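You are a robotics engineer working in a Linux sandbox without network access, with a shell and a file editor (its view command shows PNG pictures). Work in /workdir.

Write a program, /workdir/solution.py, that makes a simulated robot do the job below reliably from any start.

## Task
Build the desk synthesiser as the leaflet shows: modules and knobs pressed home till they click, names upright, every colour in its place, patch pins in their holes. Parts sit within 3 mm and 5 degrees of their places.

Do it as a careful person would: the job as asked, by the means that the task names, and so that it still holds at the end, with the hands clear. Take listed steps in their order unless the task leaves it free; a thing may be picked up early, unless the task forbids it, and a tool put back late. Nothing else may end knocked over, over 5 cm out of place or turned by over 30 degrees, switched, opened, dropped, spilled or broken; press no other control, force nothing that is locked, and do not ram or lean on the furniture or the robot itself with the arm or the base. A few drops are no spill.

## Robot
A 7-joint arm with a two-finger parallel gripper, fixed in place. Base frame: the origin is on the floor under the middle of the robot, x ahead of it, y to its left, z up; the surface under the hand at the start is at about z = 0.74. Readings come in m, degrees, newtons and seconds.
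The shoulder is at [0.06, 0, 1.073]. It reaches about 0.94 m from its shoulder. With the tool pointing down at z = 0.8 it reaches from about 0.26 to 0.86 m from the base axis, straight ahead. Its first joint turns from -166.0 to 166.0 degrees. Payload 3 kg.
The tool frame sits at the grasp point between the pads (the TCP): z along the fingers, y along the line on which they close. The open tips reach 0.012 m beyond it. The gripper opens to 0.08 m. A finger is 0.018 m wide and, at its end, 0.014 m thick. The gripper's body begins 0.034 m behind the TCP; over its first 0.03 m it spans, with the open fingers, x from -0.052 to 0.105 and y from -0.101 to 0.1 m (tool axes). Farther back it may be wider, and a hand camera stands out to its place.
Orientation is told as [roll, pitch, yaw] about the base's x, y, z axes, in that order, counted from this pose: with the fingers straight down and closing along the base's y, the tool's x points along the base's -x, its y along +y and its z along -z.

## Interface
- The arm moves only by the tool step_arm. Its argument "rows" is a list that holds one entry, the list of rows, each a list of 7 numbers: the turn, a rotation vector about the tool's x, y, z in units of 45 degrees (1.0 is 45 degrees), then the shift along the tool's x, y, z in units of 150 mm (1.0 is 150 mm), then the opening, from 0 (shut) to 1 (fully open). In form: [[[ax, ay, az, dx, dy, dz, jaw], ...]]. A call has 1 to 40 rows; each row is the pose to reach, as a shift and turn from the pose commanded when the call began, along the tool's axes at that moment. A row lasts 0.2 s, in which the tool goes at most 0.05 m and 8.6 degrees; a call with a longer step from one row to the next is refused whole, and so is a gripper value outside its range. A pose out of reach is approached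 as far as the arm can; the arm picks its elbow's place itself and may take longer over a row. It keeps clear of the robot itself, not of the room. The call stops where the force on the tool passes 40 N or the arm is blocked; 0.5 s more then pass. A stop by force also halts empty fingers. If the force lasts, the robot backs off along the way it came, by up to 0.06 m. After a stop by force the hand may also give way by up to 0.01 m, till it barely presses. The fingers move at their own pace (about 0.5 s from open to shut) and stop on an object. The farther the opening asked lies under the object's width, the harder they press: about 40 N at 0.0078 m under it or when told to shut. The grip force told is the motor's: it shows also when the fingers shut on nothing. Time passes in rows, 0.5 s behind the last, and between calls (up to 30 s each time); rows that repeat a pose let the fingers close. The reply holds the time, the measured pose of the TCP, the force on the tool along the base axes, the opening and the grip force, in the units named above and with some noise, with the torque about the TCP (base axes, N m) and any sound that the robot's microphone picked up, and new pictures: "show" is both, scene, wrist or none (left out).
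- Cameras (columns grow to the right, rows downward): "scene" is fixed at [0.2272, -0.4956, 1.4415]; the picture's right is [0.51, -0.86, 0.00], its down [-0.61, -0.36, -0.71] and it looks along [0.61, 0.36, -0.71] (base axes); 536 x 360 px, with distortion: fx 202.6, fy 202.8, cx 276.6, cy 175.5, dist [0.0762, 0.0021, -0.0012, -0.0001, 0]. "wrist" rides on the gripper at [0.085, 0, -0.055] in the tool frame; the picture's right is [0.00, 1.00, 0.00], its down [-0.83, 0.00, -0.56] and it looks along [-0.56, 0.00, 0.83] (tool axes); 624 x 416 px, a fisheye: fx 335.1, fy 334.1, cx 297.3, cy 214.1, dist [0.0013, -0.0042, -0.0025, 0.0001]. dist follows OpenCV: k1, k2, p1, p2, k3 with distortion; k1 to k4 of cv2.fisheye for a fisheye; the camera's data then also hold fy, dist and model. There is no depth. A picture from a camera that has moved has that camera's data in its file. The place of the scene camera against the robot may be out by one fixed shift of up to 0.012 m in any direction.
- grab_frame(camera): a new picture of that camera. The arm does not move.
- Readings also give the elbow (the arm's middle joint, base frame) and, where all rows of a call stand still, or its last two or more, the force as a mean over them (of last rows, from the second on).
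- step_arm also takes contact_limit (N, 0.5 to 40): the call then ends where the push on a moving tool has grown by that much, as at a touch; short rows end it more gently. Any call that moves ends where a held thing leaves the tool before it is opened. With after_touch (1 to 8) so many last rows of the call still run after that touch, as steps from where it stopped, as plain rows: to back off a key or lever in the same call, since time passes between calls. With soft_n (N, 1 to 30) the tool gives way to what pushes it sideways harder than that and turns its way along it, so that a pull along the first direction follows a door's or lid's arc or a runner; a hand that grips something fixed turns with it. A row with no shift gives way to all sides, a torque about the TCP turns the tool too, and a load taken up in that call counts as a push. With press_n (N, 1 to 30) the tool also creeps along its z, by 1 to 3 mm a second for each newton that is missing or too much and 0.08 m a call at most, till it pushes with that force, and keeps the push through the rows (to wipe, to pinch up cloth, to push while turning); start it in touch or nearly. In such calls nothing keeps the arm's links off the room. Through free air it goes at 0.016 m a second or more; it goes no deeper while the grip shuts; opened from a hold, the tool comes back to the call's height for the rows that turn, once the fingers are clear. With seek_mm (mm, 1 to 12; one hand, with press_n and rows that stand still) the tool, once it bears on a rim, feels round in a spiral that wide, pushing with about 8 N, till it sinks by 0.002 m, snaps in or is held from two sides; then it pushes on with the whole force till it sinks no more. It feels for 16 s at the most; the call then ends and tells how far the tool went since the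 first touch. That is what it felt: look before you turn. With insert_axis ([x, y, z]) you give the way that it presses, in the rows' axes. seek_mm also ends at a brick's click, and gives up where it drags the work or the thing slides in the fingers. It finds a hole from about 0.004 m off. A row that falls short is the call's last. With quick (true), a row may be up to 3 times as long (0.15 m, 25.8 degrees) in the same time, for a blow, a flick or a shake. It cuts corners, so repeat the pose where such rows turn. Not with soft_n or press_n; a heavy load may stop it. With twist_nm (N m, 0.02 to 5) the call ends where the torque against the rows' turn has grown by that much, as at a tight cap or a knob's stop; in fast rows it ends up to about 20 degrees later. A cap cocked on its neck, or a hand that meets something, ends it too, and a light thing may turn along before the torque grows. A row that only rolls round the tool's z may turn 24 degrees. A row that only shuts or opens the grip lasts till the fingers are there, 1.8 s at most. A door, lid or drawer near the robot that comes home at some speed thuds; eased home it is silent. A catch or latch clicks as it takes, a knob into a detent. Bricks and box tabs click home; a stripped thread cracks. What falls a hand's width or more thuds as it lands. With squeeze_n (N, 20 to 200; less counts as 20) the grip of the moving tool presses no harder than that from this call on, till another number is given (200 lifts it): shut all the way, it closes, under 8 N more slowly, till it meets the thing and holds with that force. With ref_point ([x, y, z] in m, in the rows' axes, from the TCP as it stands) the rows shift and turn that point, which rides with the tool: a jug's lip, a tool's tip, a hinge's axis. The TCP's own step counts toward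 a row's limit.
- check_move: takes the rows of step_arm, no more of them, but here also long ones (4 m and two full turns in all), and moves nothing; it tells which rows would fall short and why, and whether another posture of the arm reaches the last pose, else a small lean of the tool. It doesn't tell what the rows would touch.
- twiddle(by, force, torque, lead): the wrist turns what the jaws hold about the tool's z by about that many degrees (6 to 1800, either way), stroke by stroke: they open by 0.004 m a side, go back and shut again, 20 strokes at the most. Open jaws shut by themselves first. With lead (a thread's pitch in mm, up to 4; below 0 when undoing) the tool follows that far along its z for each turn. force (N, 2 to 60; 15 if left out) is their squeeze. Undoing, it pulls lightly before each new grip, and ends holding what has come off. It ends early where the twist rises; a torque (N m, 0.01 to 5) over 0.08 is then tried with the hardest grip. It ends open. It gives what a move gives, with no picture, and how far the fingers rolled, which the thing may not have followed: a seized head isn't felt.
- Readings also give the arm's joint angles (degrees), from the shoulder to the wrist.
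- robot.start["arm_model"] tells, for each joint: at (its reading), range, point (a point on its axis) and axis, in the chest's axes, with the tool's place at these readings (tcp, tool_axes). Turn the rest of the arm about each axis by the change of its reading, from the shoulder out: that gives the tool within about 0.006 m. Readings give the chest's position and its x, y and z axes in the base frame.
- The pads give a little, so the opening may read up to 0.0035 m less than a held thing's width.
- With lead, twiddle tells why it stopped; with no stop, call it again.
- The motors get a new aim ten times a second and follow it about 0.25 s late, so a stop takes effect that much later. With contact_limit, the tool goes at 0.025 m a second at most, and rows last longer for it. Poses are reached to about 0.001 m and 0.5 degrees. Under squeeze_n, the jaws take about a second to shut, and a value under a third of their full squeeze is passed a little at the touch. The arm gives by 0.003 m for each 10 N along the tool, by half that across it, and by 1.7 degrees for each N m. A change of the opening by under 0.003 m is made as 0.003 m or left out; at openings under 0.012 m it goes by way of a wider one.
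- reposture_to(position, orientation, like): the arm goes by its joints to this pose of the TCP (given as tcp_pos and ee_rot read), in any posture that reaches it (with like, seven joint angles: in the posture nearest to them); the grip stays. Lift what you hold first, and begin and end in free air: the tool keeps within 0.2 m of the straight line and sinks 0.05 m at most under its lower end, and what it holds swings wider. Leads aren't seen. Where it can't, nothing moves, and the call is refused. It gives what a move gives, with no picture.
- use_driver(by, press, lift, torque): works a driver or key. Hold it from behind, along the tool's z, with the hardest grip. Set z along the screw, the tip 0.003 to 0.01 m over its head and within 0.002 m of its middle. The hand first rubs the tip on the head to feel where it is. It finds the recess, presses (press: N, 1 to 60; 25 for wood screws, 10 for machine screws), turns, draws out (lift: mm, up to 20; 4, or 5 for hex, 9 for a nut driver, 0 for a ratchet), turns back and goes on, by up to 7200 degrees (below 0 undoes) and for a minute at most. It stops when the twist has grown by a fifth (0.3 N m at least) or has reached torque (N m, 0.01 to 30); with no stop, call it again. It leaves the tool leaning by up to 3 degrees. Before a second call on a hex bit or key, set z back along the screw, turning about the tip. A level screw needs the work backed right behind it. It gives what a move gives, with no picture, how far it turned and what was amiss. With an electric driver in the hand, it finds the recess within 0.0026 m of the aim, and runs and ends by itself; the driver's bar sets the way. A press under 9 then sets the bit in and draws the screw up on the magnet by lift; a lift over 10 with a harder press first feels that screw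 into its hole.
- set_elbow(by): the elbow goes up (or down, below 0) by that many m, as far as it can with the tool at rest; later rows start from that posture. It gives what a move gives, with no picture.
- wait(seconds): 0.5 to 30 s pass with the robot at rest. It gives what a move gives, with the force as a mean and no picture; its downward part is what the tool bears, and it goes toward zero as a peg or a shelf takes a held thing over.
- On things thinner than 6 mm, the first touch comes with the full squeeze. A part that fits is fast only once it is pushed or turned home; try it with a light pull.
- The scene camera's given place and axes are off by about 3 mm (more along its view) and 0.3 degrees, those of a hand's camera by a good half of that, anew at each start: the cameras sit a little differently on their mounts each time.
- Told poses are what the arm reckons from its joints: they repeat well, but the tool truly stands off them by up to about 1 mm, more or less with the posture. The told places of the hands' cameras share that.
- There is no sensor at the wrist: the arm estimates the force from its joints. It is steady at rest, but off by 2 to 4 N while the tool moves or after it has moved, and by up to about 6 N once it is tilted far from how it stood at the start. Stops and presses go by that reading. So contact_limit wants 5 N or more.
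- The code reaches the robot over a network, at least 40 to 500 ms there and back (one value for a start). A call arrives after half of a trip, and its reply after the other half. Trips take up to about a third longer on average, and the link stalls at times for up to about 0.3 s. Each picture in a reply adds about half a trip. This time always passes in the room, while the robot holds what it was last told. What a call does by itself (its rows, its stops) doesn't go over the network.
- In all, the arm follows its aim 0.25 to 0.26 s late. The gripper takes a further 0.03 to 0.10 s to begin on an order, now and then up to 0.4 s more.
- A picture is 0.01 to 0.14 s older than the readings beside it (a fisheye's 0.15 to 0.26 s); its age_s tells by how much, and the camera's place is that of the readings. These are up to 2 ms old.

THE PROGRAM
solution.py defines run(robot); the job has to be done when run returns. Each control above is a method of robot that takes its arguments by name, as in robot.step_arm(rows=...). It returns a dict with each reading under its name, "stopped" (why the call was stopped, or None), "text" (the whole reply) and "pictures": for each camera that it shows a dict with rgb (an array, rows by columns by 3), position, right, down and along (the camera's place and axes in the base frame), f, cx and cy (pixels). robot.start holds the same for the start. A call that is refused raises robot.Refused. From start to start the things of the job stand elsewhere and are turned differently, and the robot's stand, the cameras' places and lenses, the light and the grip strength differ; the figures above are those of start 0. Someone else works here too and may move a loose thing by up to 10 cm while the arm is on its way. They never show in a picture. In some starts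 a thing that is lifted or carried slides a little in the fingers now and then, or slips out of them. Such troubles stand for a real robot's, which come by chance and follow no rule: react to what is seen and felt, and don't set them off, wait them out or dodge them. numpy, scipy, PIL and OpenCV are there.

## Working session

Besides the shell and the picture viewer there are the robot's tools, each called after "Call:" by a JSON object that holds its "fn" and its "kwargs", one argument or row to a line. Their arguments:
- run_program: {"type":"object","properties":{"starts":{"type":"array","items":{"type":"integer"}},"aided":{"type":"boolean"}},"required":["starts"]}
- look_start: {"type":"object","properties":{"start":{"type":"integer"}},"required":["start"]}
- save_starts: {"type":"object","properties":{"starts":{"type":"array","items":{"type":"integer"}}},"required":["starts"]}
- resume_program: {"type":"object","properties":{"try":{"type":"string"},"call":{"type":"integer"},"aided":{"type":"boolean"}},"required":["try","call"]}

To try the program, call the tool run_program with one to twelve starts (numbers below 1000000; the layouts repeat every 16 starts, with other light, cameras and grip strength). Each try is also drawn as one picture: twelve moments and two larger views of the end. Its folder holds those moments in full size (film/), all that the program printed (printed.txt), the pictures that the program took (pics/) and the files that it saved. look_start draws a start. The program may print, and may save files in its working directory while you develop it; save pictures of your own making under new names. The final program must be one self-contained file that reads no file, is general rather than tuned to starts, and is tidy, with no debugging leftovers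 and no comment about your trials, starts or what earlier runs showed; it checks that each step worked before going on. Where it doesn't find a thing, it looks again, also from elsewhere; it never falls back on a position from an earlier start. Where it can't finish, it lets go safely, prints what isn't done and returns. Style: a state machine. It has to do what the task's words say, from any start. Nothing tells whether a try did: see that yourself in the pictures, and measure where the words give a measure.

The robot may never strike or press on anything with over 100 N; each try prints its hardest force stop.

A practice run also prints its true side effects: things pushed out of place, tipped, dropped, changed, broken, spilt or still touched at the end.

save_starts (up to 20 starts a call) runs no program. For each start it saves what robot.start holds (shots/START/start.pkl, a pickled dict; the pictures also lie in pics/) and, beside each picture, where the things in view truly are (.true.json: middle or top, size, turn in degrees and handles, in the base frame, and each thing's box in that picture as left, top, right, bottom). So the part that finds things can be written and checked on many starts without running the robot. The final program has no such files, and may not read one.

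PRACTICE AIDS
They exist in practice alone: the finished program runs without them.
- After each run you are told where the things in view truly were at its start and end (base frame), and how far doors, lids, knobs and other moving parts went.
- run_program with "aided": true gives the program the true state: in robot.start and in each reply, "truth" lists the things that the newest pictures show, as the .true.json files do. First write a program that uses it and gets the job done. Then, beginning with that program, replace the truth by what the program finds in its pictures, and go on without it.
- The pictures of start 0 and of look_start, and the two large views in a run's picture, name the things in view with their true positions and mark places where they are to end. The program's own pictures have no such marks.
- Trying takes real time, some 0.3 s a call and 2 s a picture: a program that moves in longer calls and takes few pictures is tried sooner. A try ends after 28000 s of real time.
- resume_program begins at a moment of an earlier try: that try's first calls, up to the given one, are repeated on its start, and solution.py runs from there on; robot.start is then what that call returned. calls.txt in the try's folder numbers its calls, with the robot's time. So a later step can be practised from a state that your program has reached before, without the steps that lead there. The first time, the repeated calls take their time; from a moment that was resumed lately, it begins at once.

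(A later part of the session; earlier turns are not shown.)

```bash
cd /workdir && wc -l src/* && cat src/35_parts*
```

```text
   148 src/10_base.py
   224 src/20_arm.py
   310 src/30_view.py
   393 src/35_parts.py
   254 src/40_room.py
   296 src/45_plan.py
   252 src/48_hand.py
   388 src/50_job.py
  2265 total


def panel_colour(views, case):
    """The log colour of the patch panel between its holes."""
    points = spread(case.row, HOLES[[0, 1, 2, 4, 5, 6, 8, 9, 10]] + (0.011, -0.011))
    colours = [sample(view.log, view.project(points[view.sees(points)])) for view in views
               if view.sees(points).any()]
    colours = np.concatenate(colours)
    unclipped = colours[colours.max(1) < np.log(250)]
    return np.median(unclipped if len(unclipped) > 5 else colours, 0)


# --------------------------------------------------------------------------------- the parts

def depth_below(kind, rise):
    """How far a knob or a pin's head reaches below its centre when its axis rises by this sine."""
    return np.abs(rise) * LENGTH[kind] / 2 + np.sqrt(np.maximum(1 - rise ** 2, 0)) * RADIUS[kind]


@dataclass(eq=False)
class Part:
    """A knob or a pin's head, with its axis toward the end that goes in."""
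    kind: str
    colour: str
    centre: np.ndarray
    axis: np.ndarray
    quality: float = 0.0
    way_known: bool = False
    failures: int = 0

    @property
    def frame(self):
        """The frame at the centre that has its x along the part."""
        return Frame(*self.centre, float(bearing(self.axis)))

    @property
    def standing(self):
        return abs(self.axis[2]) > 0.9

    @property
    def foot(self):
        return self.centre[2] - depth_below(self.kind, self.axis[2])

    @property
    def crown(self):
        """The middle of the end that is pressed."""
        return self.centre - LENGTH[self.kind] / 2 * self.axis

    def overlaps(self, other):
        return other.kind != 'module' and np.linalg.norm(self.centre - other.centre) < 0.0095

    def sits_like(self, other):
        return ((self.kind, self.colour) == (other.kind, other.colour) and self.axis @ other.axis > 0.99
                and np.linalg.norm(self.centre - other.centre) < 0.003)

    def bulk(self):
        """Points on the part's outside, enough to keep it clear of other things."""
        tip = TIP_LENGTH if self.kind == 'pin' else 0.0
        ends = self.centre + np.outer((-LENGTH[self.kind] / 2, LENGTH[self.kind] / 2 + tip), self.axis)
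        return np.concatenate([ends + step for step in RADIUS[self.kind] * np.vstack([np.eye(3), -np.eye(3)])])

    def slabs(self):
        """The part as flat tops: pairs of a height and points that span the top."""
        pieces = [(0.0, RADIUS[self.kind], LENGTH[self.kind])]
        if self.kind == 'pin':
            pieces.append(((LENGTH['pin'] + TIP_LENGTH) / 2, TIP_RADIUS, TIP_LENGTH))
        middle, rise, run = self.centre[2], self.axis[2], np.linalg.norm(self.axis[:2])
        if self.standing:
            return [(middle + rise * along + length / 2, self.centre + radius * heading(np.arange(0, 360, 22.5)))
                    for along, radius, length in pieces]
        return [(middle + rise * along + abs(rise) * length / 2 + radius,
                 self.frame.box((length / 2, radius), run * along)) for along, radius, length in pieces]


@dataclass(eq=False)
class Module(Part):
    """The middle of a module's panel, with the axis out of its back and the way to its name."""
    name: np.ndarray = None

    @property
    def axes(self):
        return np.column_stack([np.cross(self.axis, self.name), self.name, -self.axis])

    @property
    def row(self):
        return np.append(self.centre, Rotation.from_matrix(self.axes).as_euler('ZXY', degrees=True))

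    @property
    def frame(self):
        return Frame(*self.centre, float(bearing(self.name)))

    @property
    def slant(self):
        return math.degrees(math.acos(np.clip(-self.axis[2], -1, 1)))

    @property
    def standing(self):
        return self.slant < 20.0

    @property
    def foot(self):
        return self.bulk()[:, 2].min()

    @property
    def crown(self):
        return self.centre - TAB_HEIGHT * self.axis

    def overlaps(self, other):
        return other.kind == 'module' and np.linalg.norm(self.centre - other.centre) < 0.027

    def sits_like(self, other):
        return super().sits_like(other) and self.name @ other.name > 0.99

    def bulk(self):
        return self.centre + MODULE_EDGES[0] @ self.axes.T

    def slabs(self):
        boxes = [self.centre + lattice(*corners.T) @ self.axes.T for corners in MODULE_BOXES]
        return [(corners[:, 2].max(), corners) for corners in boxes]

    def levelled(self):
        """The module set level about the middle of its tab."""
        return replace(self, centre=self.centre - TAB_HEIGHT / 2 * (self.axis + UP), axis=-UP,
                       name=heading(self.frame.yaw))


# ---------------------------------------------------------------------------- seeing modules

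def module_seeds(views, colour):
    """Rough poses of panels of this colour, with scores, the best first."""
    step = 0.004
    shape = Drawing(MODULE_HALF + 0.012, step, (-0.6,))
    shape.box(0, 0, MODULE_HALF, (1.0,))
    seeds = []
    for view in views:
        frame = Frame(*view.on_level(view.middle - (0, 30), BOARD + MODULE_HEIGHT), 0.0)
        plan, seen = view.plan(view.tint(colour), frame, (0.45, 0.45), step)
        x, y = plan_axes((0.45, 0.45), step)
        scores = []
        for yaw in range(0, 180, 10):
            kernel = np.pad(shape.image[..., 0], ((4, 4), (14, 14)))
            middle = (np.array(kernel.shape[::-1]) - 1) / 2
            kernel = cv2.warpAffine(kernel, cv2.getRotationMatrix2D(tuple(middle), -yaw, 1.0),
                                    kernel.shape[::-1])
            scores.append(cv2.filter2D(plan * seen, -1, kernel / kernel[kernel > 0].sum()))
        best = np.max(scores, 0)
        for row, column in peaks(best, 0.3, 15):
            yaw = 10.0 * np.argmax([score[row, column] for score in scores])
            seeds.append((float(best[row, column]), Frame(*frame.at(x[column], y[row]), yaw)))
    return sorted(seeds, key=lambda item: -item[0])


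def peaks(image, least, size):
    return np.argwhere((image > least) & (image == ndimage.maximum_filter(image, size)))


def box_edges(boxes, steps):
    """Points along the boxes' edges, the normals of the two faces that meet there, and the boxes' numbers."""
    rows = []
    for number, (corners, step) in enumerate(zip(boxes, steps)):
        for axis, ends in itertools.product(range(3), itertools.product((0, 1), repeat=2)):
            others = [other for other in range(3) if other != axis]
            faces = np.eye(3)[others] * (2 * np.array(ends)[:, None] - 1)
            stations = np.linspace(*corners[:, axis], 2 * round(np.ptp(corners[:, axis]) / step) + 1)[1::2]
            rows += [(np.insert(corners[ends, others], axis, along), *faces, number) for along in stations]
    return [np.array(column) for column in zip(*rows)]


MODULE_EDGES = box_edges(MODULE_BOXES, (0.012, 0.018, 0.008))
PANEL_POINTS = np.concatenate([lattice((-0.017, 0.017), np.linspace(-0.045, 0.045, 5), 0.0),
                               lattice((-0.018, 0.0, 0.018), (-0.061, 0.061), (0.0, -0.002))])
BODY_POINTS = np.concatenate([lattice((-0.0195, 0.0195), (-0.044, 0.0, 0.044), (-0.021, -0.01)),
                              lattice((-0.012, 0.012), (-0.044, 0.0, 0.044), -0.0273)])
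BODY_NORMALS = np.where(BODY_POINTS[:, 2:] < -0.027, UP, (1.0, 0.0, 0.0))


def module_axes(rows):
    """A module's axes as columns, for poses given as rows of x, y, z, yaw, pitch and roll."""
    return Rotation.from_euler('ZXY', np.asarray(rows)[..., 3:], degrees=True).as_matrix()


def placed(rows, points):
    """Points of a module's frame in the room, for each of these poses."""
    return np.asarray(rows)[..., None, :3] + points @ np.swapaxes(module_axes(rows), -1, -2)


def in_sight(points, cameras):
    """Whether neither the panel nor the body hides these points; all in the module's frame."""
    walls = MODULE_BOXES[:2, :, None, None] + np.array([2e-4, -2e-4])[:, None, None, None]
    crossings = (walls - points) / (cameras - points)
    enter, leave = crossings.min(1).max(-1), crossings.max(1).min(-1)
    return ~((enter < leave) & (leave > 0)).any(0)


def surface_score(views, rows, points, normals, colour, prior):
    """How well what shows of these points of a module has the colour; the prior where none shows."""
    axes, places = module_axes(rows), placed(rows, points)
    total, shown = prior * len(views) / 4, len(views) / 4
    for view in views:
        cameras = (view.position - rows[:, None, :3]) @ axes
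        weights = in_sight(points, cameras) * view.sees(places) * np.abs((unit(cameras - points) * normals).sum(-1))
        total = total + (weights * sample(view.tint(colour), view.project(places))).sum(1)
        shown = shown + weights.sum(1)
    return total / shown


def module_score(views, colour, rows, slack):
    """Rates these poses of a module by its edges, its panel's colour and its grey body."""
    points, first, second, boxes = MODULE_EDGES
    axes, edges = module_axes(rows), placed(rows, points)
    scores = []
    for view in views:
        cameras = (view.position - rows[:, None, :3]) @ axes
        rays = unit(cameras - points)
        faces = sum((rays * normal).sum(-1) > 0 for normal in (first, second)) * in_sight(points, cameras)
        normals = unit(np.cross(rays, np.cross(first, second)))
        normals *= np.sign((normals * (first + second)).sum(-1, keepdims=True))
        outward, turned = (0.002 + slack) * normals, axes.transpose(0, 2, 1)
        rim = (faces == 1) & (boxes < 2) & in_sight(points + outward - 0.1 * rays, cameras)
        spilt = (rim * sample(view.tint(colour), view.project(edges + outward @ turned))).sum(1) / (rim.sum(1) + 1)
        sharp = edge_score([view], edges, normals @ turned, slack, np.array([0.0, 1.0, 0.3])[faces])
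        scores.append(0.55 * sharp - 0.2 * spilt)
    return (np.mean(scores, 0) + 0.25 * surface_score(views, rows, PANEL_POINTS, UP, colour, 0.0)
            + 0.2 * surface_score(views, rows, BODY_POINTS, BODY_NORMALS, 'grey', 0.9))


def fit_module(views, colour, seeds, play):
    """The module of this colour that best explains the views within play of one of these poses."""
    def score(rows, slack):
        slant = np.hypot(rows[:, 4], 0.5 * wrap(rows[:, 5]))
        return module_score(views, colour, rows, slack) - 0.015 * ramp(slant, 0.0, 3.0)

    row, quality = climb(score, seeds, play * np.array([1, 1, 0.8, 800, 500, 1000]), slack=play / 2, rounds=12)
    lead, axes = name_lead(views, row), module_axes(row)
    module = Module('module', colour, row[:3], -axes[:, 2], quality, abs(lead) > 0.3,
                    name=math.copysign(1, lead) * axes[:, 1])
    return module.levelled() if abs(row[4]) < 1.5 and module.slant < 4.0 else module


def fallen_seeds(views, colour, frame, reach, case):
    """Rough poses, at any angle, of a module of this colour within reach of the frame; the best first."""
    step, random = 0.004, np.random.default_rng(0)
    corner = np.array([frame.x - reach - 0.08, frame.y - reach - 0.08, DESK - 0.02])
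    shape = np.int32(np.array([2 * reach + 0.16, 2 * reach + 0.16, 0.17]) / step)
    cells = corner + step * lattice(*map(np.arange, shape))
    panel, solid, count = 0.0, 0.0, 0
    for view in views:
        tint, seen = view.tint(colour), view.sees(cells)
        both = cv2.GaussianBlur(np.dstack([tint, np.maximum(tint, view.tint('grey'))]), (0, 0), 3)
        both = sample(both, view.project(cells)).T * seen
        panel, solid, count = panel + both[0], solid + both[1], count + seen
    panel, solid = (total / np.maximum(count, max(2, len(views) - 2)) for total in (panel, solid))
    odds = solid ** 6 * np.sqrt(ndimage.gaussian_filter(panel.reshape(shape), 3)).ravel() + 1e-12
    odds *= (frame.covers(cells, reach) & (cells[:, 2] < DESK + 0.105)
             & (cells[:, 2] > np.where(case.covers(cells, CASE_HALF + 0.005), PATCH_PANEL, DESK + 0.015)))
    inside = lattice((-0.015, 0.015), (-0.046, 0.0, 0.046), (-0.023, -0.004))
    shell = np.concatenate([lattice((-0.033, 0.033), (-0.04, 0.04), (-0.022, 0.002)),
                            lattice((-0.012, 0.012), (-0.075, 0.075), (-0.02, 0.0))])

    def share(volume, points):
        indices = np.moveaxis(np.int32((points - corner) / step + 0.5), -1, 0)
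        return volume[np.ravel_multi_index(indices, shape, mode='clip')].mean(1)

    def promise(rows):
        core, around = placed(rows, inside), placed(rows, shell)
        return (share(panel, placed(rows, PANEL_POINTS)) - 0.5 * share(panel, around)
                + share(solid, core) - 0.7 * share(solid, around) - (core[..., 2].min(1) < DESK - 0.002))

    seeds = cells[random.choice(len(cells), 240000, p=odds / odds.sum())]
    seeds = np.hstack([seeds, random.normal(0, (400, 15, 85), seeds.shape)])
    seeds = seeds[np.argsort(-np.concatenate([promise(rows) for rows in np.split(seeds, 48)]))[:40000]]
    families = np.column_stack([seeds[:, :2] // 0.05, np.abs(wrap(seeds[:, 5])) // 55]) @ (1000, 10, 1)
    firsts = np.concatenate([np.flatnonzero(families == family)[:70] for family in np.unique(families)])
    seeds = seeds[np.sort(firsts)[:3000]]
    return seeds[np.argsort(-module_score(views, colour, seeds, 0.003))]


def name_lead(views, row):
    """Above 0 where the name lies at the +y end of a module in this pose, else below 0."""
    strip = lattice(np.linspace(-0.005, 0.005, 21), np.linspace(0.053, 0.059, 7), 0.0)
    facing = [view for view in views if unit(view.position - row[:3]) @ module_axes(row)[:, 2] > 0.35]
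    busy = []
    for end in (1, -1):
        points = placed(row, end * strip)
        busy.append(np.mean([sample(view.log, view.project(points)).mean(1).std() + 0.01
                             for view in facing if view.sees(points).all()] or [np.nan]))
    return float(np.nan_to_num(np.log(busy[0] / busy[1])))


# --------------------------------------------------------------------- seeing knobs and pins

KINDS = {'red': ('knob', 'pin'), 'black': ('knob',), 'cream': ('knob',),
         'yellow': ('pin',), 'green': ('pin',)}


def cylinder_edges(view, centres, axes, radius, length):
    """A cylinder's outline and near rim as the view has them: points and outward normals."""
    toward = unit(view.position - centres)[:, None]
    axes = axes[:, None] * np.where((axes[:, None] * toward).sum(-1, keepdims=True) < 0, -1, 1)
    facing = (axes * toward).sum(-1, keepdims=True)
    side = unit(np.cross(axes, toward))
    front, along = np.cross(side, axes), np.cross(side, toward) * -1
    arc = np.radians([15, 45, 75, 105, 135, 165])[:, None]
    points, normals = [], []
    for sign in (-1, 1):
        stations = length * np.linspace(-0.35, 0.35, 4)[:, None]
        points.append(stations * axes + sign * radius * side)
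        normals.append(np.repeat(sign * side, len(stations), 1))
    for end, half in ((1, 1), (-1, -1), (1, -1)):
        points.append(end * length / 2 * axes + (radius - 0.0003) * (np.cos(arc) * side - half * np.sin(arc) * front))
        normals.append(unit(np.cos(arc) * facing * side + half * np.sin(arc) * along))
    return centres[:, None] + np.concatenate(points, 1), np.concatenate(normals, 1)


def cylinder_score(views, kind, colour, rows, slack):
    """Rates rows of x, y, z, yaw and rise as poses of a part of this kind and colour."""
    centres, axes = rows[:, :3], heading(rows[:, 3], rows[:, 4])
    scores = []
    for view in views:
        points, normals = cylinder_edges(view, centres, axes, RADIUS[kind], LENGTH[kind])
        rim, outward = points[:, :20], normals[:, :20] * (0.0015 + slack)
        inner = np.concatenate([rim - outward, (rim + centres[:, None])[:, ::2] / 2], 1)
        tint = tint_score([view], inner, colour) - 0.8 * tint_score([view], rim + outward, colour)
        weights = np.where(np.arange(points.shape[1]) < 20, 1.0, 0.5)
        scores.append(0.65 * edge_score([view], points, normals, slack, weights) + 0.35 * tint)
    return np.mean(scores, 0)


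def fit_part(views, colour, seed, ground):
    """The knob or pin of this colour that best explains the views near the seed."""
    found = []
    seeds = [seed, views[0].on_level(views[0].project(seed), ground + 0.008)]
    for kind in KINDS[colour]:
        def score(rows, slack):
            slope = np.minimum(np.abs(rows[:, 4]), np.abs(90 - rows[:, 4]))
            gap = np.abs(rows[:, 2] - depth_below(kind, np.sin(np.radians(rows[:, 4]))) - ground)
            return cylinder_score(views, kind, colour, rows, slack) - 0.001 * slope - 0.03 * ramp(gap, 0.002, 0.008)

        standing = [(*point, 0, 90) for point in seeds]
        lying = [(*point, yaw, 0) for point in seeds for yaw in range(0, 180, 15)]
        for start, scale in ((standing, (0.003, 0.003, 0.005, 0, 0)), (lying, (0.003, 0.003, 0.005, 15, 12))):
            row, quality = climb(score, start, scale, slack=0.001, count=100)
            found.append(Part(kind, colour, row[:3], heading(row[3], row[4]), quality))
    return max(found, key=lambda part: part.quality)


def part_seeds(views, frame, half):
    """Colours and rough places of the small blobs on which the views agree."""
    step = 0.002
    x, y = plan_axes(half, step)
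    levels = DESK + np.array([0.008, 0.016, 0.026, 0.038, 0.052])
    colours = list(KINDS)
    blobs = []
    for z in levels:
        total, count = 0.0, 0
        for view in views:
            image = np.dstack([view.tint(colour) for colour in colours])
            plan, seen = view.plan(image, replace(frame, z=z), half, step)
            seen = cv2.erode(seen.astype(np.uint8), np.ones((9, 9)))[..., None]
            blob = cv2.GaussianBlur(plan, (0, 0), 2.0) - 1.2 * cv2.GaussianBlur(plan, (0, 0), 8.0)
            total, count = total + seen * np.log(np.maximum(blob, 0.02)), count + seen
        blobs.append(np.exp(total / np.maximum(count, 1)) * (count >= min(2, len(views))))
    blobs = np.array(blobs)
    return [(colour, frame.at(x[column], y[row], levels[blobs[:, row, column, k].argmax()]))
            for k, colour in enumerate(colours) for row, column in peaks(blobs[..., k].max(0), 0.15, 7)]


def tip_lead(views, part):
    """Above 0 where a brass tip shows at the end that the axis points to, else below 0."""
    leads = []
    for end in (1, -1):
        stations = end * (LENGTH['pin'] / 2 + np.linspace(0.002, 0.010, 5))[:, None] * part.axis
        scores = []
        for view in views:
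            side = unit(np.cross(part.axis, view.position - part.centre))
            normals = np.repeat([side, -side], len(stations), 0)
            points = part.centre + np.tile(stations, (2, 1)) + TIP_RADIUS * normals
            shifted = points + np.linspace(-0.0012, 0.0012, 7)[:, None, None] * side
            scores.append(edge_score([view], shifted, normals, 0.0).max())
        leads.append(np.mean(scores))
    return leads[0] - leads[1]


def bore_darkness(view, part, end):
    """How much darker the middle of a knob's end is than its rim; None if it is turned away."""
    face, normal = part.centre + end * LENGTH['knob'] / 2 * part.axis, end * part.axis
    if normal @ unit(view.position - face) < 0.4 or not view.sees(face[None])[0]:
        return None
    first = unit(np.cross(normal, (0.3, 0.5, 0.8)))
    ring = heading(np.arange(0, 360, 30))[:, :2] @ np.array([first, np.cross(normal, first)])
    middle, rim = (np.median(sample(view.log, view.project(face + radius * ring)).mean(1))
                   for radius in (0.0012, 0.0052))
    return float(rim - middle)
```

```bash
cd /workdir && cat src/10_base* src/30_view*
```

```text
"""Builds the desk synthesiser: modules into the case, knobs onto the shafts, pins into the holes.

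Lengths are in metres and angles in degrees. The case's frame has x toward the patch panel and
y toward the end where the names stand; a module's frame has y toward its name.
"""
import itertools
import math
from dataclasses import dataclass, replace
from functools import cached_property

import cv2
import numpy as np
from scipy import ndimage
from scipy.optimize import least_squares
from scipy.spatial.transform import Rotation

UP = np.array([0.0, 0.0, 1.0])

# The leaflet: modules from left to right with their upper and lower knobs, then the pins.
MODULES = (('oscillator', 'silver', ('red', 'black')),
           ('filter', 'blue', ('cream', 'black')),
           ('envelope', 'orange', ('black', 'cream')),
           ('echo', 'green', ('cream', 'red')),
           ('output', 'black', ('red',)))
PINS = (('red', 'A1'), ('red', 'C2'), ('yellow', 'B3'), ('yellow', 'D4'),
        ('green', 'D1'), ('green', 'A4'))

# Heights above the floor.
DESK = 0.740
BOARD = DESK + 0.006
RIM = DESK + 0.009
BLOCK = DESK + 0.021
PATCH_PANEL = DESK + 0.040
MODULE_PANEL = DESK + 0.042

# Sizes of the parts, and the places in the case's frame.
CASE_HALF = np.array([0.180, 0.070])
MODULE_HALF = np.array([0.0225, 0.064])
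MODULE_HEIGHT = 0.028
TAB_HALF = np.array([0.0045, 0.011])
TAB_HEIGHT = 0.018
MODULE_BOXES = np.array([[(-0.0225, -0.064, -0.002), (0.0225, 0.064, 0.0)],
                         [(-0.0195, -0.052, -0.0273), (0.0195, 0.052, -0.002)],
                         [(-0.004, -0.0102, 0.0), (0.004, 0.0102, 0.0175)]])
SHAFTS = (0.034, -0.034)
BAYS = -0.141 + 0.0455 * np.arange(5)
HOLES = np.array([(0.088 + 0.022 * column, 0.022 - 0.022 * row)
                  for column in range(4) for row in range(4)])
TRAY_HALF = np.array([0.085, 0.145])
RIM_WIDTH = 0.0035
BLOCK_HALF = np.array([0.070, 0.040])
BLOCK_Y = 0.085
BLOCK_HOLES = np.array([(x, BLOCK_Y + y) for x in (-0.05, 0.0, 0.05) for y in (-0.025, 0.025)])
RADIUS = {'knob': 0.008, 'pin': 0.006}
LENGTH = {'knob': 0.017, 'pin': 0.020}
TIP_RADIUS = 0.0023
TIP_LENGTH = 0.013

FULL_OPENING = 0.08
STRAIGHT_ELBOW = 34.0
LINK_RADIUS = 0.062

# The hand camera's place and line of sight in the tool's frame.
CAMERA = np.array([0.085, 0.0, -0.055])
SIGHT = np.array([-0.562, 0.0, 0.827])


def unit(v):
    return v / np.maximum(np.linalg.norm(v, axis=-1, keepdims=True), 1e-12)


def wrap(angle):
    return (angle + 180.0) % 360.0 - 180.0


def bearing(v):
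    return np.degrees(np.arctan2(v[..., 1], v[..., 0]))


def heading(yaw, rise=0.0):
    """Unit vectors at these bearings, rising by so many degrees."""
    yaw, rise = np.broadcast_arrays(np.radians(yaw), np.radians(rise))
    return np.stack([np.cos(yaw) * np.cos(rise), np.sin(yaw) * np.cos(rise), np.sin(rise)], -1)


def tool_axes(yaw, tilt, bank=0.0):
    """The tool's axes as columns; a tilt above 0 lifts the camera's side, a bank the side of its y."""
    yaw, tilt, bank = np.broadcast_arrays(yaw, tilt, bank)
    ahead, up = heading(yaw), heading(yaw + 90.0, bank + 90.0)
    cos, sin = np.cos(np.radians(tilt))[..., None], np.sin(np.radians(tilt))[..., None]
    return np.stack([sin * up - cos * ahead, heading(yaw + 90.0, bank), -sin * ahead - cos * up], -1)


def tool_angles(axes):
    """The yaw, tilt and bank of a tool with these axes."""
    yaw, bank = bearing(axes[..., 1]) - 90.0, np.degrees(np.arcsin(axes[..., 2, 1]))
    return yaw, np.degrees(np.arctan2(axes[..., 2, 0], -axes[..., 2, 2])), bank


def lattice(*axes):
    """All combinations of the values, one to a row."""
    return np.stack(np.meshgrid(*axes, indexing='ij'), -1).reshape(-1, len(axes))


def outline(half, step):
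    """Points round a rectangle and their outward normals."""
    points, normals = [], []
    for axis, sign in itertools.product((0, 1), (-1, 1)):
        side = half[1 - axis]
        along = np.linspace(-side, side, max(2, int(2 * side / step)) + 2)[1:-1]
        points.append(np.insert(along[:, None], axis, sign * half[axis], 1))
        normals.append(np.tile(sign * np.eye(2)[axis], (len(along), 1)))
    return np.concatenate(points), np.concatenate(normals)


def spread(poses, points):
    """Flat points of a thing's frame in the room, for poses given as rows of x, y, z, yaw."""
    poses = np.asarray(poses, float)[..., None, :]
    points = np.asarray(points, float)
    return (poses[..., :3] + points[..., :1] * heading(poses[..., 3])
            + points[..., 1:2] * heading(poses[..., 3] + 90.0))


@dataclass
class Frame:
    """A flat thing's middle, at the height of its face, and its turn."""
    x: float
    y: float
    z: float
    yaw: float

    @property
    def row(self):
        return np.array([self.x, self.y, self.z, self.yaw])

    def at(self, x=0.0, y=0.0, z=None):
        point = spread(self.row, [(x, y)])[0]
        return point if z is None else np.append(point[:2], z)

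    def local(self, points):
        offset = np.asarray(points)[..., :2] - (self.x, self.y)
        return np.stack([offset @ heading(self.yaw)[:2], offset @ heading(self.yaw + 90.0)[:2]], -1)

    def box(self, half, x=0.0, y=0.0):
        return spread(self.row, np.array([(-1, -1), (1, -1), (1, 1), (-1, 1)]) * half + (x, y))

    def covers(self, points, half):
        return (np.abs(self.local(points)) <= half).all(-1)


# ---------------------------------------------------------------------------------- pictures

class View:
    """A picture of the hand camera, with its lens and its corrected place."""

    def __init__(self, picture, opening):
        self.told = picture
        self.focal = np.array([picture['f'], picture['fy']])
        self.middle = np.array([picture['cx'], picture['cy']])
        self.lens = np.append(picture['dist'][::-1], 1.0)
        self.rgb = picture['rgb']
        self.log = np.log(self.blurred(0.7) + 6.0)
        self.relief = shades(self.blurred(0.6) + 8.0) * np.float32([1.5, 1.5, 5])
        self.tints = {}
        self.correct(np.zeros(6))
        self.clear = self.unhidden(opening)

    def blurred(self, pixels):
        return cv2.GaussianBlur(np.float32(self.rgb), (0, 0), pixels)

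    def tint(self, colour):
        return self.tints[colour] / np.float32(255)

    def correct(self, mount):
        """Applies the camera's shift and turn on its mount, given in its own axes."""
        axes = np.column_stack([self.told[name] for name in ('right', 'down', 'along')])
        self.position = self.told['position'] + axes @ mount[:3]
        self.axes = axes @ Rotation.from_rotvec(mount[3:]).as_matrix()

    def balance(self, white):
        """Rates every pixel for every colour, taking this log colour as that of the patch panel."""
        red, light, blue = np.moveaxis(self.log - np.float32(white), -1, 0)
        a, b = red - light, light - blue
        warmth, hue = 0.56 * a + 0.83 * b, 0.83 * a - 0.56 * b
        plain = ramp(np.abs(hue), 0.25, 0.12) * ramp(warmth, -0.4, -0.27)
        paleness = light - 2.5 * np.maximum(warmth, -0.05)
        around = cv2.medianBlur(np.uint8(np.clip(200 + 60 * paleness, 0, 255)), 61) / 60 - 200 / 60
        tints = {
            'red': ramp(a - 0.7 * np.maximum(b, 0), 0.25, 0.45),
            'green': ramp(0.3 * b - a, 0.1, 0.25) * ramp(b, -0.1, 0.05),
            'yellow': ramp(b - 1.5 * a, 0.12, 0.3) * ramp(a, -0.2, -0.05),
            'blue': ramp(-b, 0.22, 0.35) * ramp(a - b, -0.25, -0.05),
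            'orange': ramp(a, 0.35, 0.45) * ramp(b, 0.22, 0.34),
            'black': ramp(-light - 5 * np.maximum(warmth, -0.03), 0.5, 0.9) * plain,
            'silver': ramp(warmth, 0.07, 0.01) * ramp(light, -1.0, -0.7) * plain,
            'grey': ramp(warmth, 0.19, 0.09) * plain,
            'cream': (ramp(paleness - around.astype(np.float32), 0.05, 0.25) * plain
                      * ramp(warmth, 0.24, 0.14) * ramp(light + 3 * warmth, -0.9, -0.55))}
        self.tints = {colour: np.uint8(np.rint(255 * tint)) for colour, tint in tints.items()}

    def unhidden(self, opening):
        """Marks the pixels that show neither the hand nor the rim of the lens."""
        rows, columns = np.indices(self.rgb.shape[:2])
        radius = np.hypot(columns - self.middle[0], rows - self.middle[1]) / self.focal[0]
        clear = ((radius < 1.0) & (rows < self.middle[1] + 0.48 * self.focal[1])).astype(np.uint8)
        clear[[0, 1, -2, -1]] = clear[:, [0, 1, -2, -1]] = 0
        camera_axes = np.column_stack([(0, 1, 0), np.cross(SIGHT, (0, 1, 0)), SIGHT])
        for side in (-1, 1):
            corners = np.concatenate([lattice((-0.013, 0.013), (-0.003, 0.018), (0.015, -0.01)),
                                      lattice((-0.014, 0.014), (0.0, 0.032), (-0.02, -0.04))])
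            corners[:, 1] = side * (corners[:, 1] + opening / 2)
            pixels = self.through_lens((corners - CAMERA) @ camera_axes)
            cv2.fillConvexPoly(clear, cv2.convexHull(pixels.astype(np.int32)), 0)
        return clear

    def through_lens(self, rays):
        across = np.hypot(rays[..., 0], rays[..., 1]) + 1e-12
        angle = np.arctan2(across, rays[..., 2])
        scale = angle * np.polyval(self.lens, angle ** 2) / across
        return rays[..., :2] * scale[..., None] * self.focal + self.middle

    def project(self, points):
        return self.through_lens((points - self.position) @ self.axes)

    def on_level(self, pixels, z):
        """Where the rays through these pixels meet the height z."""
        flat = (np.asarray(pixels, float) - self.middle) / self.focal
        radius = np.linalg.norm(flat, axis=-1, keepdims=True)
        angle = radius / np.polyval(self.lens, radius ** 2)
        rays = np.concatenate([unit(flat) * np.sin(angle), np.cos(angle)], -1) @ self.axes.T
        return self.position + rays * (z - self.position[2]) / np.minimum(rays[..., 2:], -0.05)

    def sees(self, points):
        return sample(self.clear, self.project(points), cv2.INTER_NEAREST) > 0

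    def plan(self, image, frame, half, step):
        """The image laid on the frame's plane, rows along its y, and where that is in sight."""
        x, y = plan_axes(half, step)
        pixels = self.project(spread(frame.row, np.stack(np.meshgrid(x, y), -1).reshape(-1, 2)))
        pixels = pixels.reshape(len(y), len(x), 2)
        return sample(image, pixels), sample(self.clear, pixels, cv2.INTER_NEAREST) > 0


def sample(image, pixels, method=cv2.INTER_LINEAR):
    shape = pixels.shape[:-1]
    flat = pixels.reshape(-1, 2).astype(np.float32)
    padded = np.pad(flat, ((0, -len(flat) % 256), (0, 0))).reshape(-1, 256, 2)
    values = cv2.remap(image, padded, None, method)
    return values.reshape(-1, *image.shape[2:])[:len(flat)].reshape(*shape, *image.shape[2:])


def ramp(value, low, high):
    return np.clip((value - low) / (high - low), 0, 1)


def shades(rgb):
    """Redness, yellowness and a little of the brightness; light and shadow change them little."""
    red, green, blue = np.moveaxis(np.log(rgb + 6.0), -1, 0)
    return np.stack([red - green, green - blue, 0.2 * green], -1).astype(np.float32)


def plan_axes(half, step):
    return [step * np.arange(-round(h / step), round(h / step) + 1) for h in half]


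class Drawing:
    """A plan of a thing, painted from boxes and discs, to be matched against pictures."""

    def __init__(self, half, step, ground):
        self.half, self.step = np.array(half), step
        self.x, self.y = np.meshgrid(*plan_axes(half, step))
        self.image = np.tile(np.float32(ground), (*self.x.shape, 1))

    def paint(self, depth, colour):
        share = np.clip(0.5 + depth / (1.5 * self.step), 0, 1)[..., None]
        self.image += np.float32(share * (np.array(colour) - self.image))

    def box(self, x, y, half, colour):
        self.paint(np.minimum(half[0] - abs(self.x - x), half[1] - abs(self.y - y)), colour)

    def disc(self, x, y, radius, colour):
        self.paint(radius - np.hypot(self.x - x, self.y - y), colour)

    def match(self, view, frame, half, turns):
        """The best match in the view round the frame, as its score and its pose."""
        blur = 0.4 * self.step * view.focal[0] / np.linalg.norm(view.position - frame.at())
        plan, seen = view.plan(view.blurred(blur), frame, half, self.step)
        plan, pattern = shades(plan), shades(self.image)
        best = (0.0, frame)
        if seen.mean() < 0.2:
            return best
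        mean = plan[seen].mean(0)
        plan[~seen] = mean
        size = plan.shape[1::-1]
        middle = (np.array(size) - 1) / 2
        for turn in turns:
            turned = cv2.warpAffine(plan, cv2.getRotationMatrix2D(tuple(middle), float(turn), 1.0),
                                    size, borderValue=mean.tolist())
            scores = cv2.matchTemplate(turned, pattern, cv2.TM_CCOEFF_NORMED)
            _, score, _, corner = cv2.minMaxLoc(np.nan_to_num(scores))
            if best[0] < score < 0.999:
                offset = (corner + (np.array(self.x.shape[::-1]) - 1) / 2 - middle) * self.step
                turned_frame = replace(frame, yaw=frame.yaw + turn)
                best = (score, Frame(*turned_frame.at(*offset), turned_frame.yaw))
        return best


def search(views, draw, z):
    """Poses at the height z of the thing that draw(step) paints, with scores, the best first."""
    coarse, fine = draw(0.005), draw(0.002)
    found = []
    for view in views:
        frame = Frame(*view.on_level(view.middle - (0, 30), z), 0.0)
        _, frame = coarse.match(view, frame, (0.5, 0.5), np.arange(0, 360, 5))
        found.append(fine.match(view, frame, fine.half + 0.03, np.arange(-4, 5)))
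    return sorted(found, key=lambda item: -item[0])


def find_holes(view, frame, holes, pattern, play):
    """The holes in sight within play of their expected places: their numbers and pixels."""
    grey = view.rgb.mean(2, dtype=np.float32)
    image = cv2.GaussianBlur(pattern.image, (0, 0), 1.2)
    numbers, pixels = [], []
    for number, hole in enumerate(holes):
        about = Frame(*frame.at(*hole), frame.yaw)
        plan, seen = view.plan(grey, about, pattern.half + play, pattern.step)
        scores = cv2.matchTemplate(plan, image, cv2.TM_CCOEFF_NORMED)
        _, score, _, (x, y) = cv2.minMaxLoc(scores)
        if score > 0.7 and seen.all() and 0 < min(x, y) and max(x, y) < len(scores) - 1:
            peak = np.array([x + vertex(scores[y, x - 1:x + 2]), y + vertex(scores[y - 1:y + 2, x])])
            numbers.append(number)
            pixels.append(view.project(about.at(*(peak - (len(scores) - 1) / 2) * pattern.step)))
    return numbers, np.reshape(pixels, (-1, 2))


def vertex(three):
    return 0.5 * (three[0] - three[2]) / min(three[0] - 2 * three[1] + three[2], -1e-9)


def fit_holes(views, frame, holes, pattern, play, mount=None):
    """Fits the frame, and the camera's mount if given, to its holes; None if too few agree."""
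    sightings = [(view, *find_holes(view, frame, holes, pattern, play)) for view in views]
    sightings = [sighting for sighting in sightings if len(sighting[1]) >= 2 + len(holes) // 4]
    if len(sightings) < (1 if mount is None else 3):
        return None

    def misses(x):
        pose = frame.row + (*x[:2] / 1000, 0, x[2])
        doubts = []
        if mount is not None:
            pose[2] += x[3] / 1000
            doubts = [x[3:] / (1, 3, 3, 3, 6, 6, 6)]
            for view in views:
                view.correct(x[4:] / 1000)
        return np.concatenate([(view.project(spread(pose, holes[numbers])) - pixels).ravel()
                               for view, numbers, pixels in sightings] + doubts)

    first = np.zeros(3) if mount is None else np.append(np.zeros(4), 1000 * mount)
    best = least_squares(misses, first, loss='soft_l1', f_scale=0.5).x
    if np.median(np.abs(misses(best))) > 1.2:
        return None
    if mount is not None:
        mount[:] = best[4:] / 1000
    return Frame(*(frame.row + (*best[:2] / 1000, 0, best[2])))


def edge_score(views, points, normals, slack, weights=1.0):
    """How sharply the pictures change across these points; one score for each row of points."""
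    total, count = 0.0, 0.0
    for view in views:
        pixel = np.linalg.norm(points.reshape(-1, 3)[0] - view.position) / view.focal[0]
        step = normals * (pixel + slack)
        outside, inside = view.project(points + step), view.project(points - step)
        change = np.linalg.norm(sample(view.relief, outside) - sample(view.relief, inside), axis=-1)
        seen = sample(view.clear, outside, cv2.INTER_NEAREST) * weights
        total = total + (seen * change / (change + 0.25)).sum(-1)
        count = count + seen.sum(-1)
    return total / (count + 0.05 * points.shape[-2])


def tint_score(views, points, colour):
    """The share of these points that has the colour; one score for each row of points."""
    total, count = 0.0, 1e-6
    for view in views:
        pixels = view.project(points)
        seen = sample(view.clear, pixels, cv2.INTER_NEAREST)
        total = total + (seen * sample(view.tints[colour], pixels)).sum(-1) / 255
        count = count + seen.sum(-1)
    return total / count


def climb(score, start, scale, slack=0.0, rounds=9, count=150):
    """Finds the best row by scattering ever nearer round the best ones so far."""
    random = np.random.default_rng(0)
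    best = np.atleast_2d(start).astype(float)
    for done in range(rounds):
        size = 3 * count if done == 0 else count
        trials = best[np.arange(size) % len(best)]
        trials = trials + 0.62 ** done * np.array(scale) * random.standard_normal(trials.shape)
        trials = np.concatenate([best, trials])
        scores = score(trials, slack * max(0.0, 1 - done / 4))
        best = trials[np.argsort(-scores)[:max(2, 14 - 2 * done)]]
    return best[0], float(scores.max())


# ---------------------------------------------------------------------- the case and the tray

PAINT = {'silver': (170, 168, 165), 'blue': (35, 70, 140), 'orange': (200, 95, 30),
         'green': (65, 130, 70), 'black': (45, 45, 48), 'cream': (205, 195, 165),
         'oak': (160, 115, 70), 'pine': (195, 165, 120)}


def draw_case(step, fitted):
    """The case from above, with so many modules in it."""
    drawing = Drawing(CASE_HALF, step, (85, 55, 40))
    drawing.box(0, 0, (0.168, 0.080), (55, 55, 60))
    drawing.box(BAYS[2], 0, (0.115, 0.056), (110, 110, 110))
    for bay, x in enumerate(BAYS):
        if bay < fitted:
            drawing.box(x, 0, MODULE_HALF, PAINT[MODULES[bay][1]])
        else:
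            drawing.box(x, 0, (0.020, 0.052), (24, 40, 24))
    drawing.box(0.116, 0, (0.052, 0.055), PAINT['cream'])
    for x, y in HOLES:
        drawing.disc(x, y, 0.004, (70, 65, 55))
    return drawing


def fit_case(views, case, play, mount=None):
    socket = Drawing((0.007, 0.007), 0.00035, (200,))
    for radius, shade in ((0.0050, 70), (0.0040, 200), (0.0026, 25)):
        socket.disc(0, 0, radius, (shade,))
    return fit_holes(views, case, HOLES, socket, play, mount)


def draw_tray(step):
    """The knobs' board from above, with the pins' block at its far end."""
    drawing = Drawing(TRAY_HALF + 0.015, step, PAINT['oak'])
    drawing.box(0, 0, TRAY_HALF - 0.003, PAINT['pine'])
    drawing.box(0, BLOCK_Y, BLOCK_HALF, PAINT['oak'])
    for x, y in BLOCK_HOLES:
        drawing.disc(x, y, 0.003, (40, 30, 20))
    return drawing


def fit_tray(views, tray, play):
    """The tray's pose that best suits the edges in these views, with its score."""
    lines = [(outline(TRAY_HALF, 0.02), 0.0, RIM), (outline(TRAY_HALF - RIM_WIDTH, 0.02), 0.0, RIM),
             (outline(BLOCK_HALF, 0.006), BLOCK_Y, BLOCK)]
    points = np.concatenate([edge[0] + (0, y) for edge, y, _ in lines])
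    normals = np.concatenate([edge[1] for edge, _, _ in lines])
    lift = np.concatenate([np.full(len(edge[0]), z - RIM) for edge, _, z in lines])[:, None] * UP

    def score(poses, slack):
        return edge_score(views, spread(poses, points) + lift, spread(poses * (0, 0, 0, 1), normals), slack)

    row, quality = climb(score, tray.row, (play, play, 0, 300 * play), slack=play / 3)
    return quality, Frame(*row)
```

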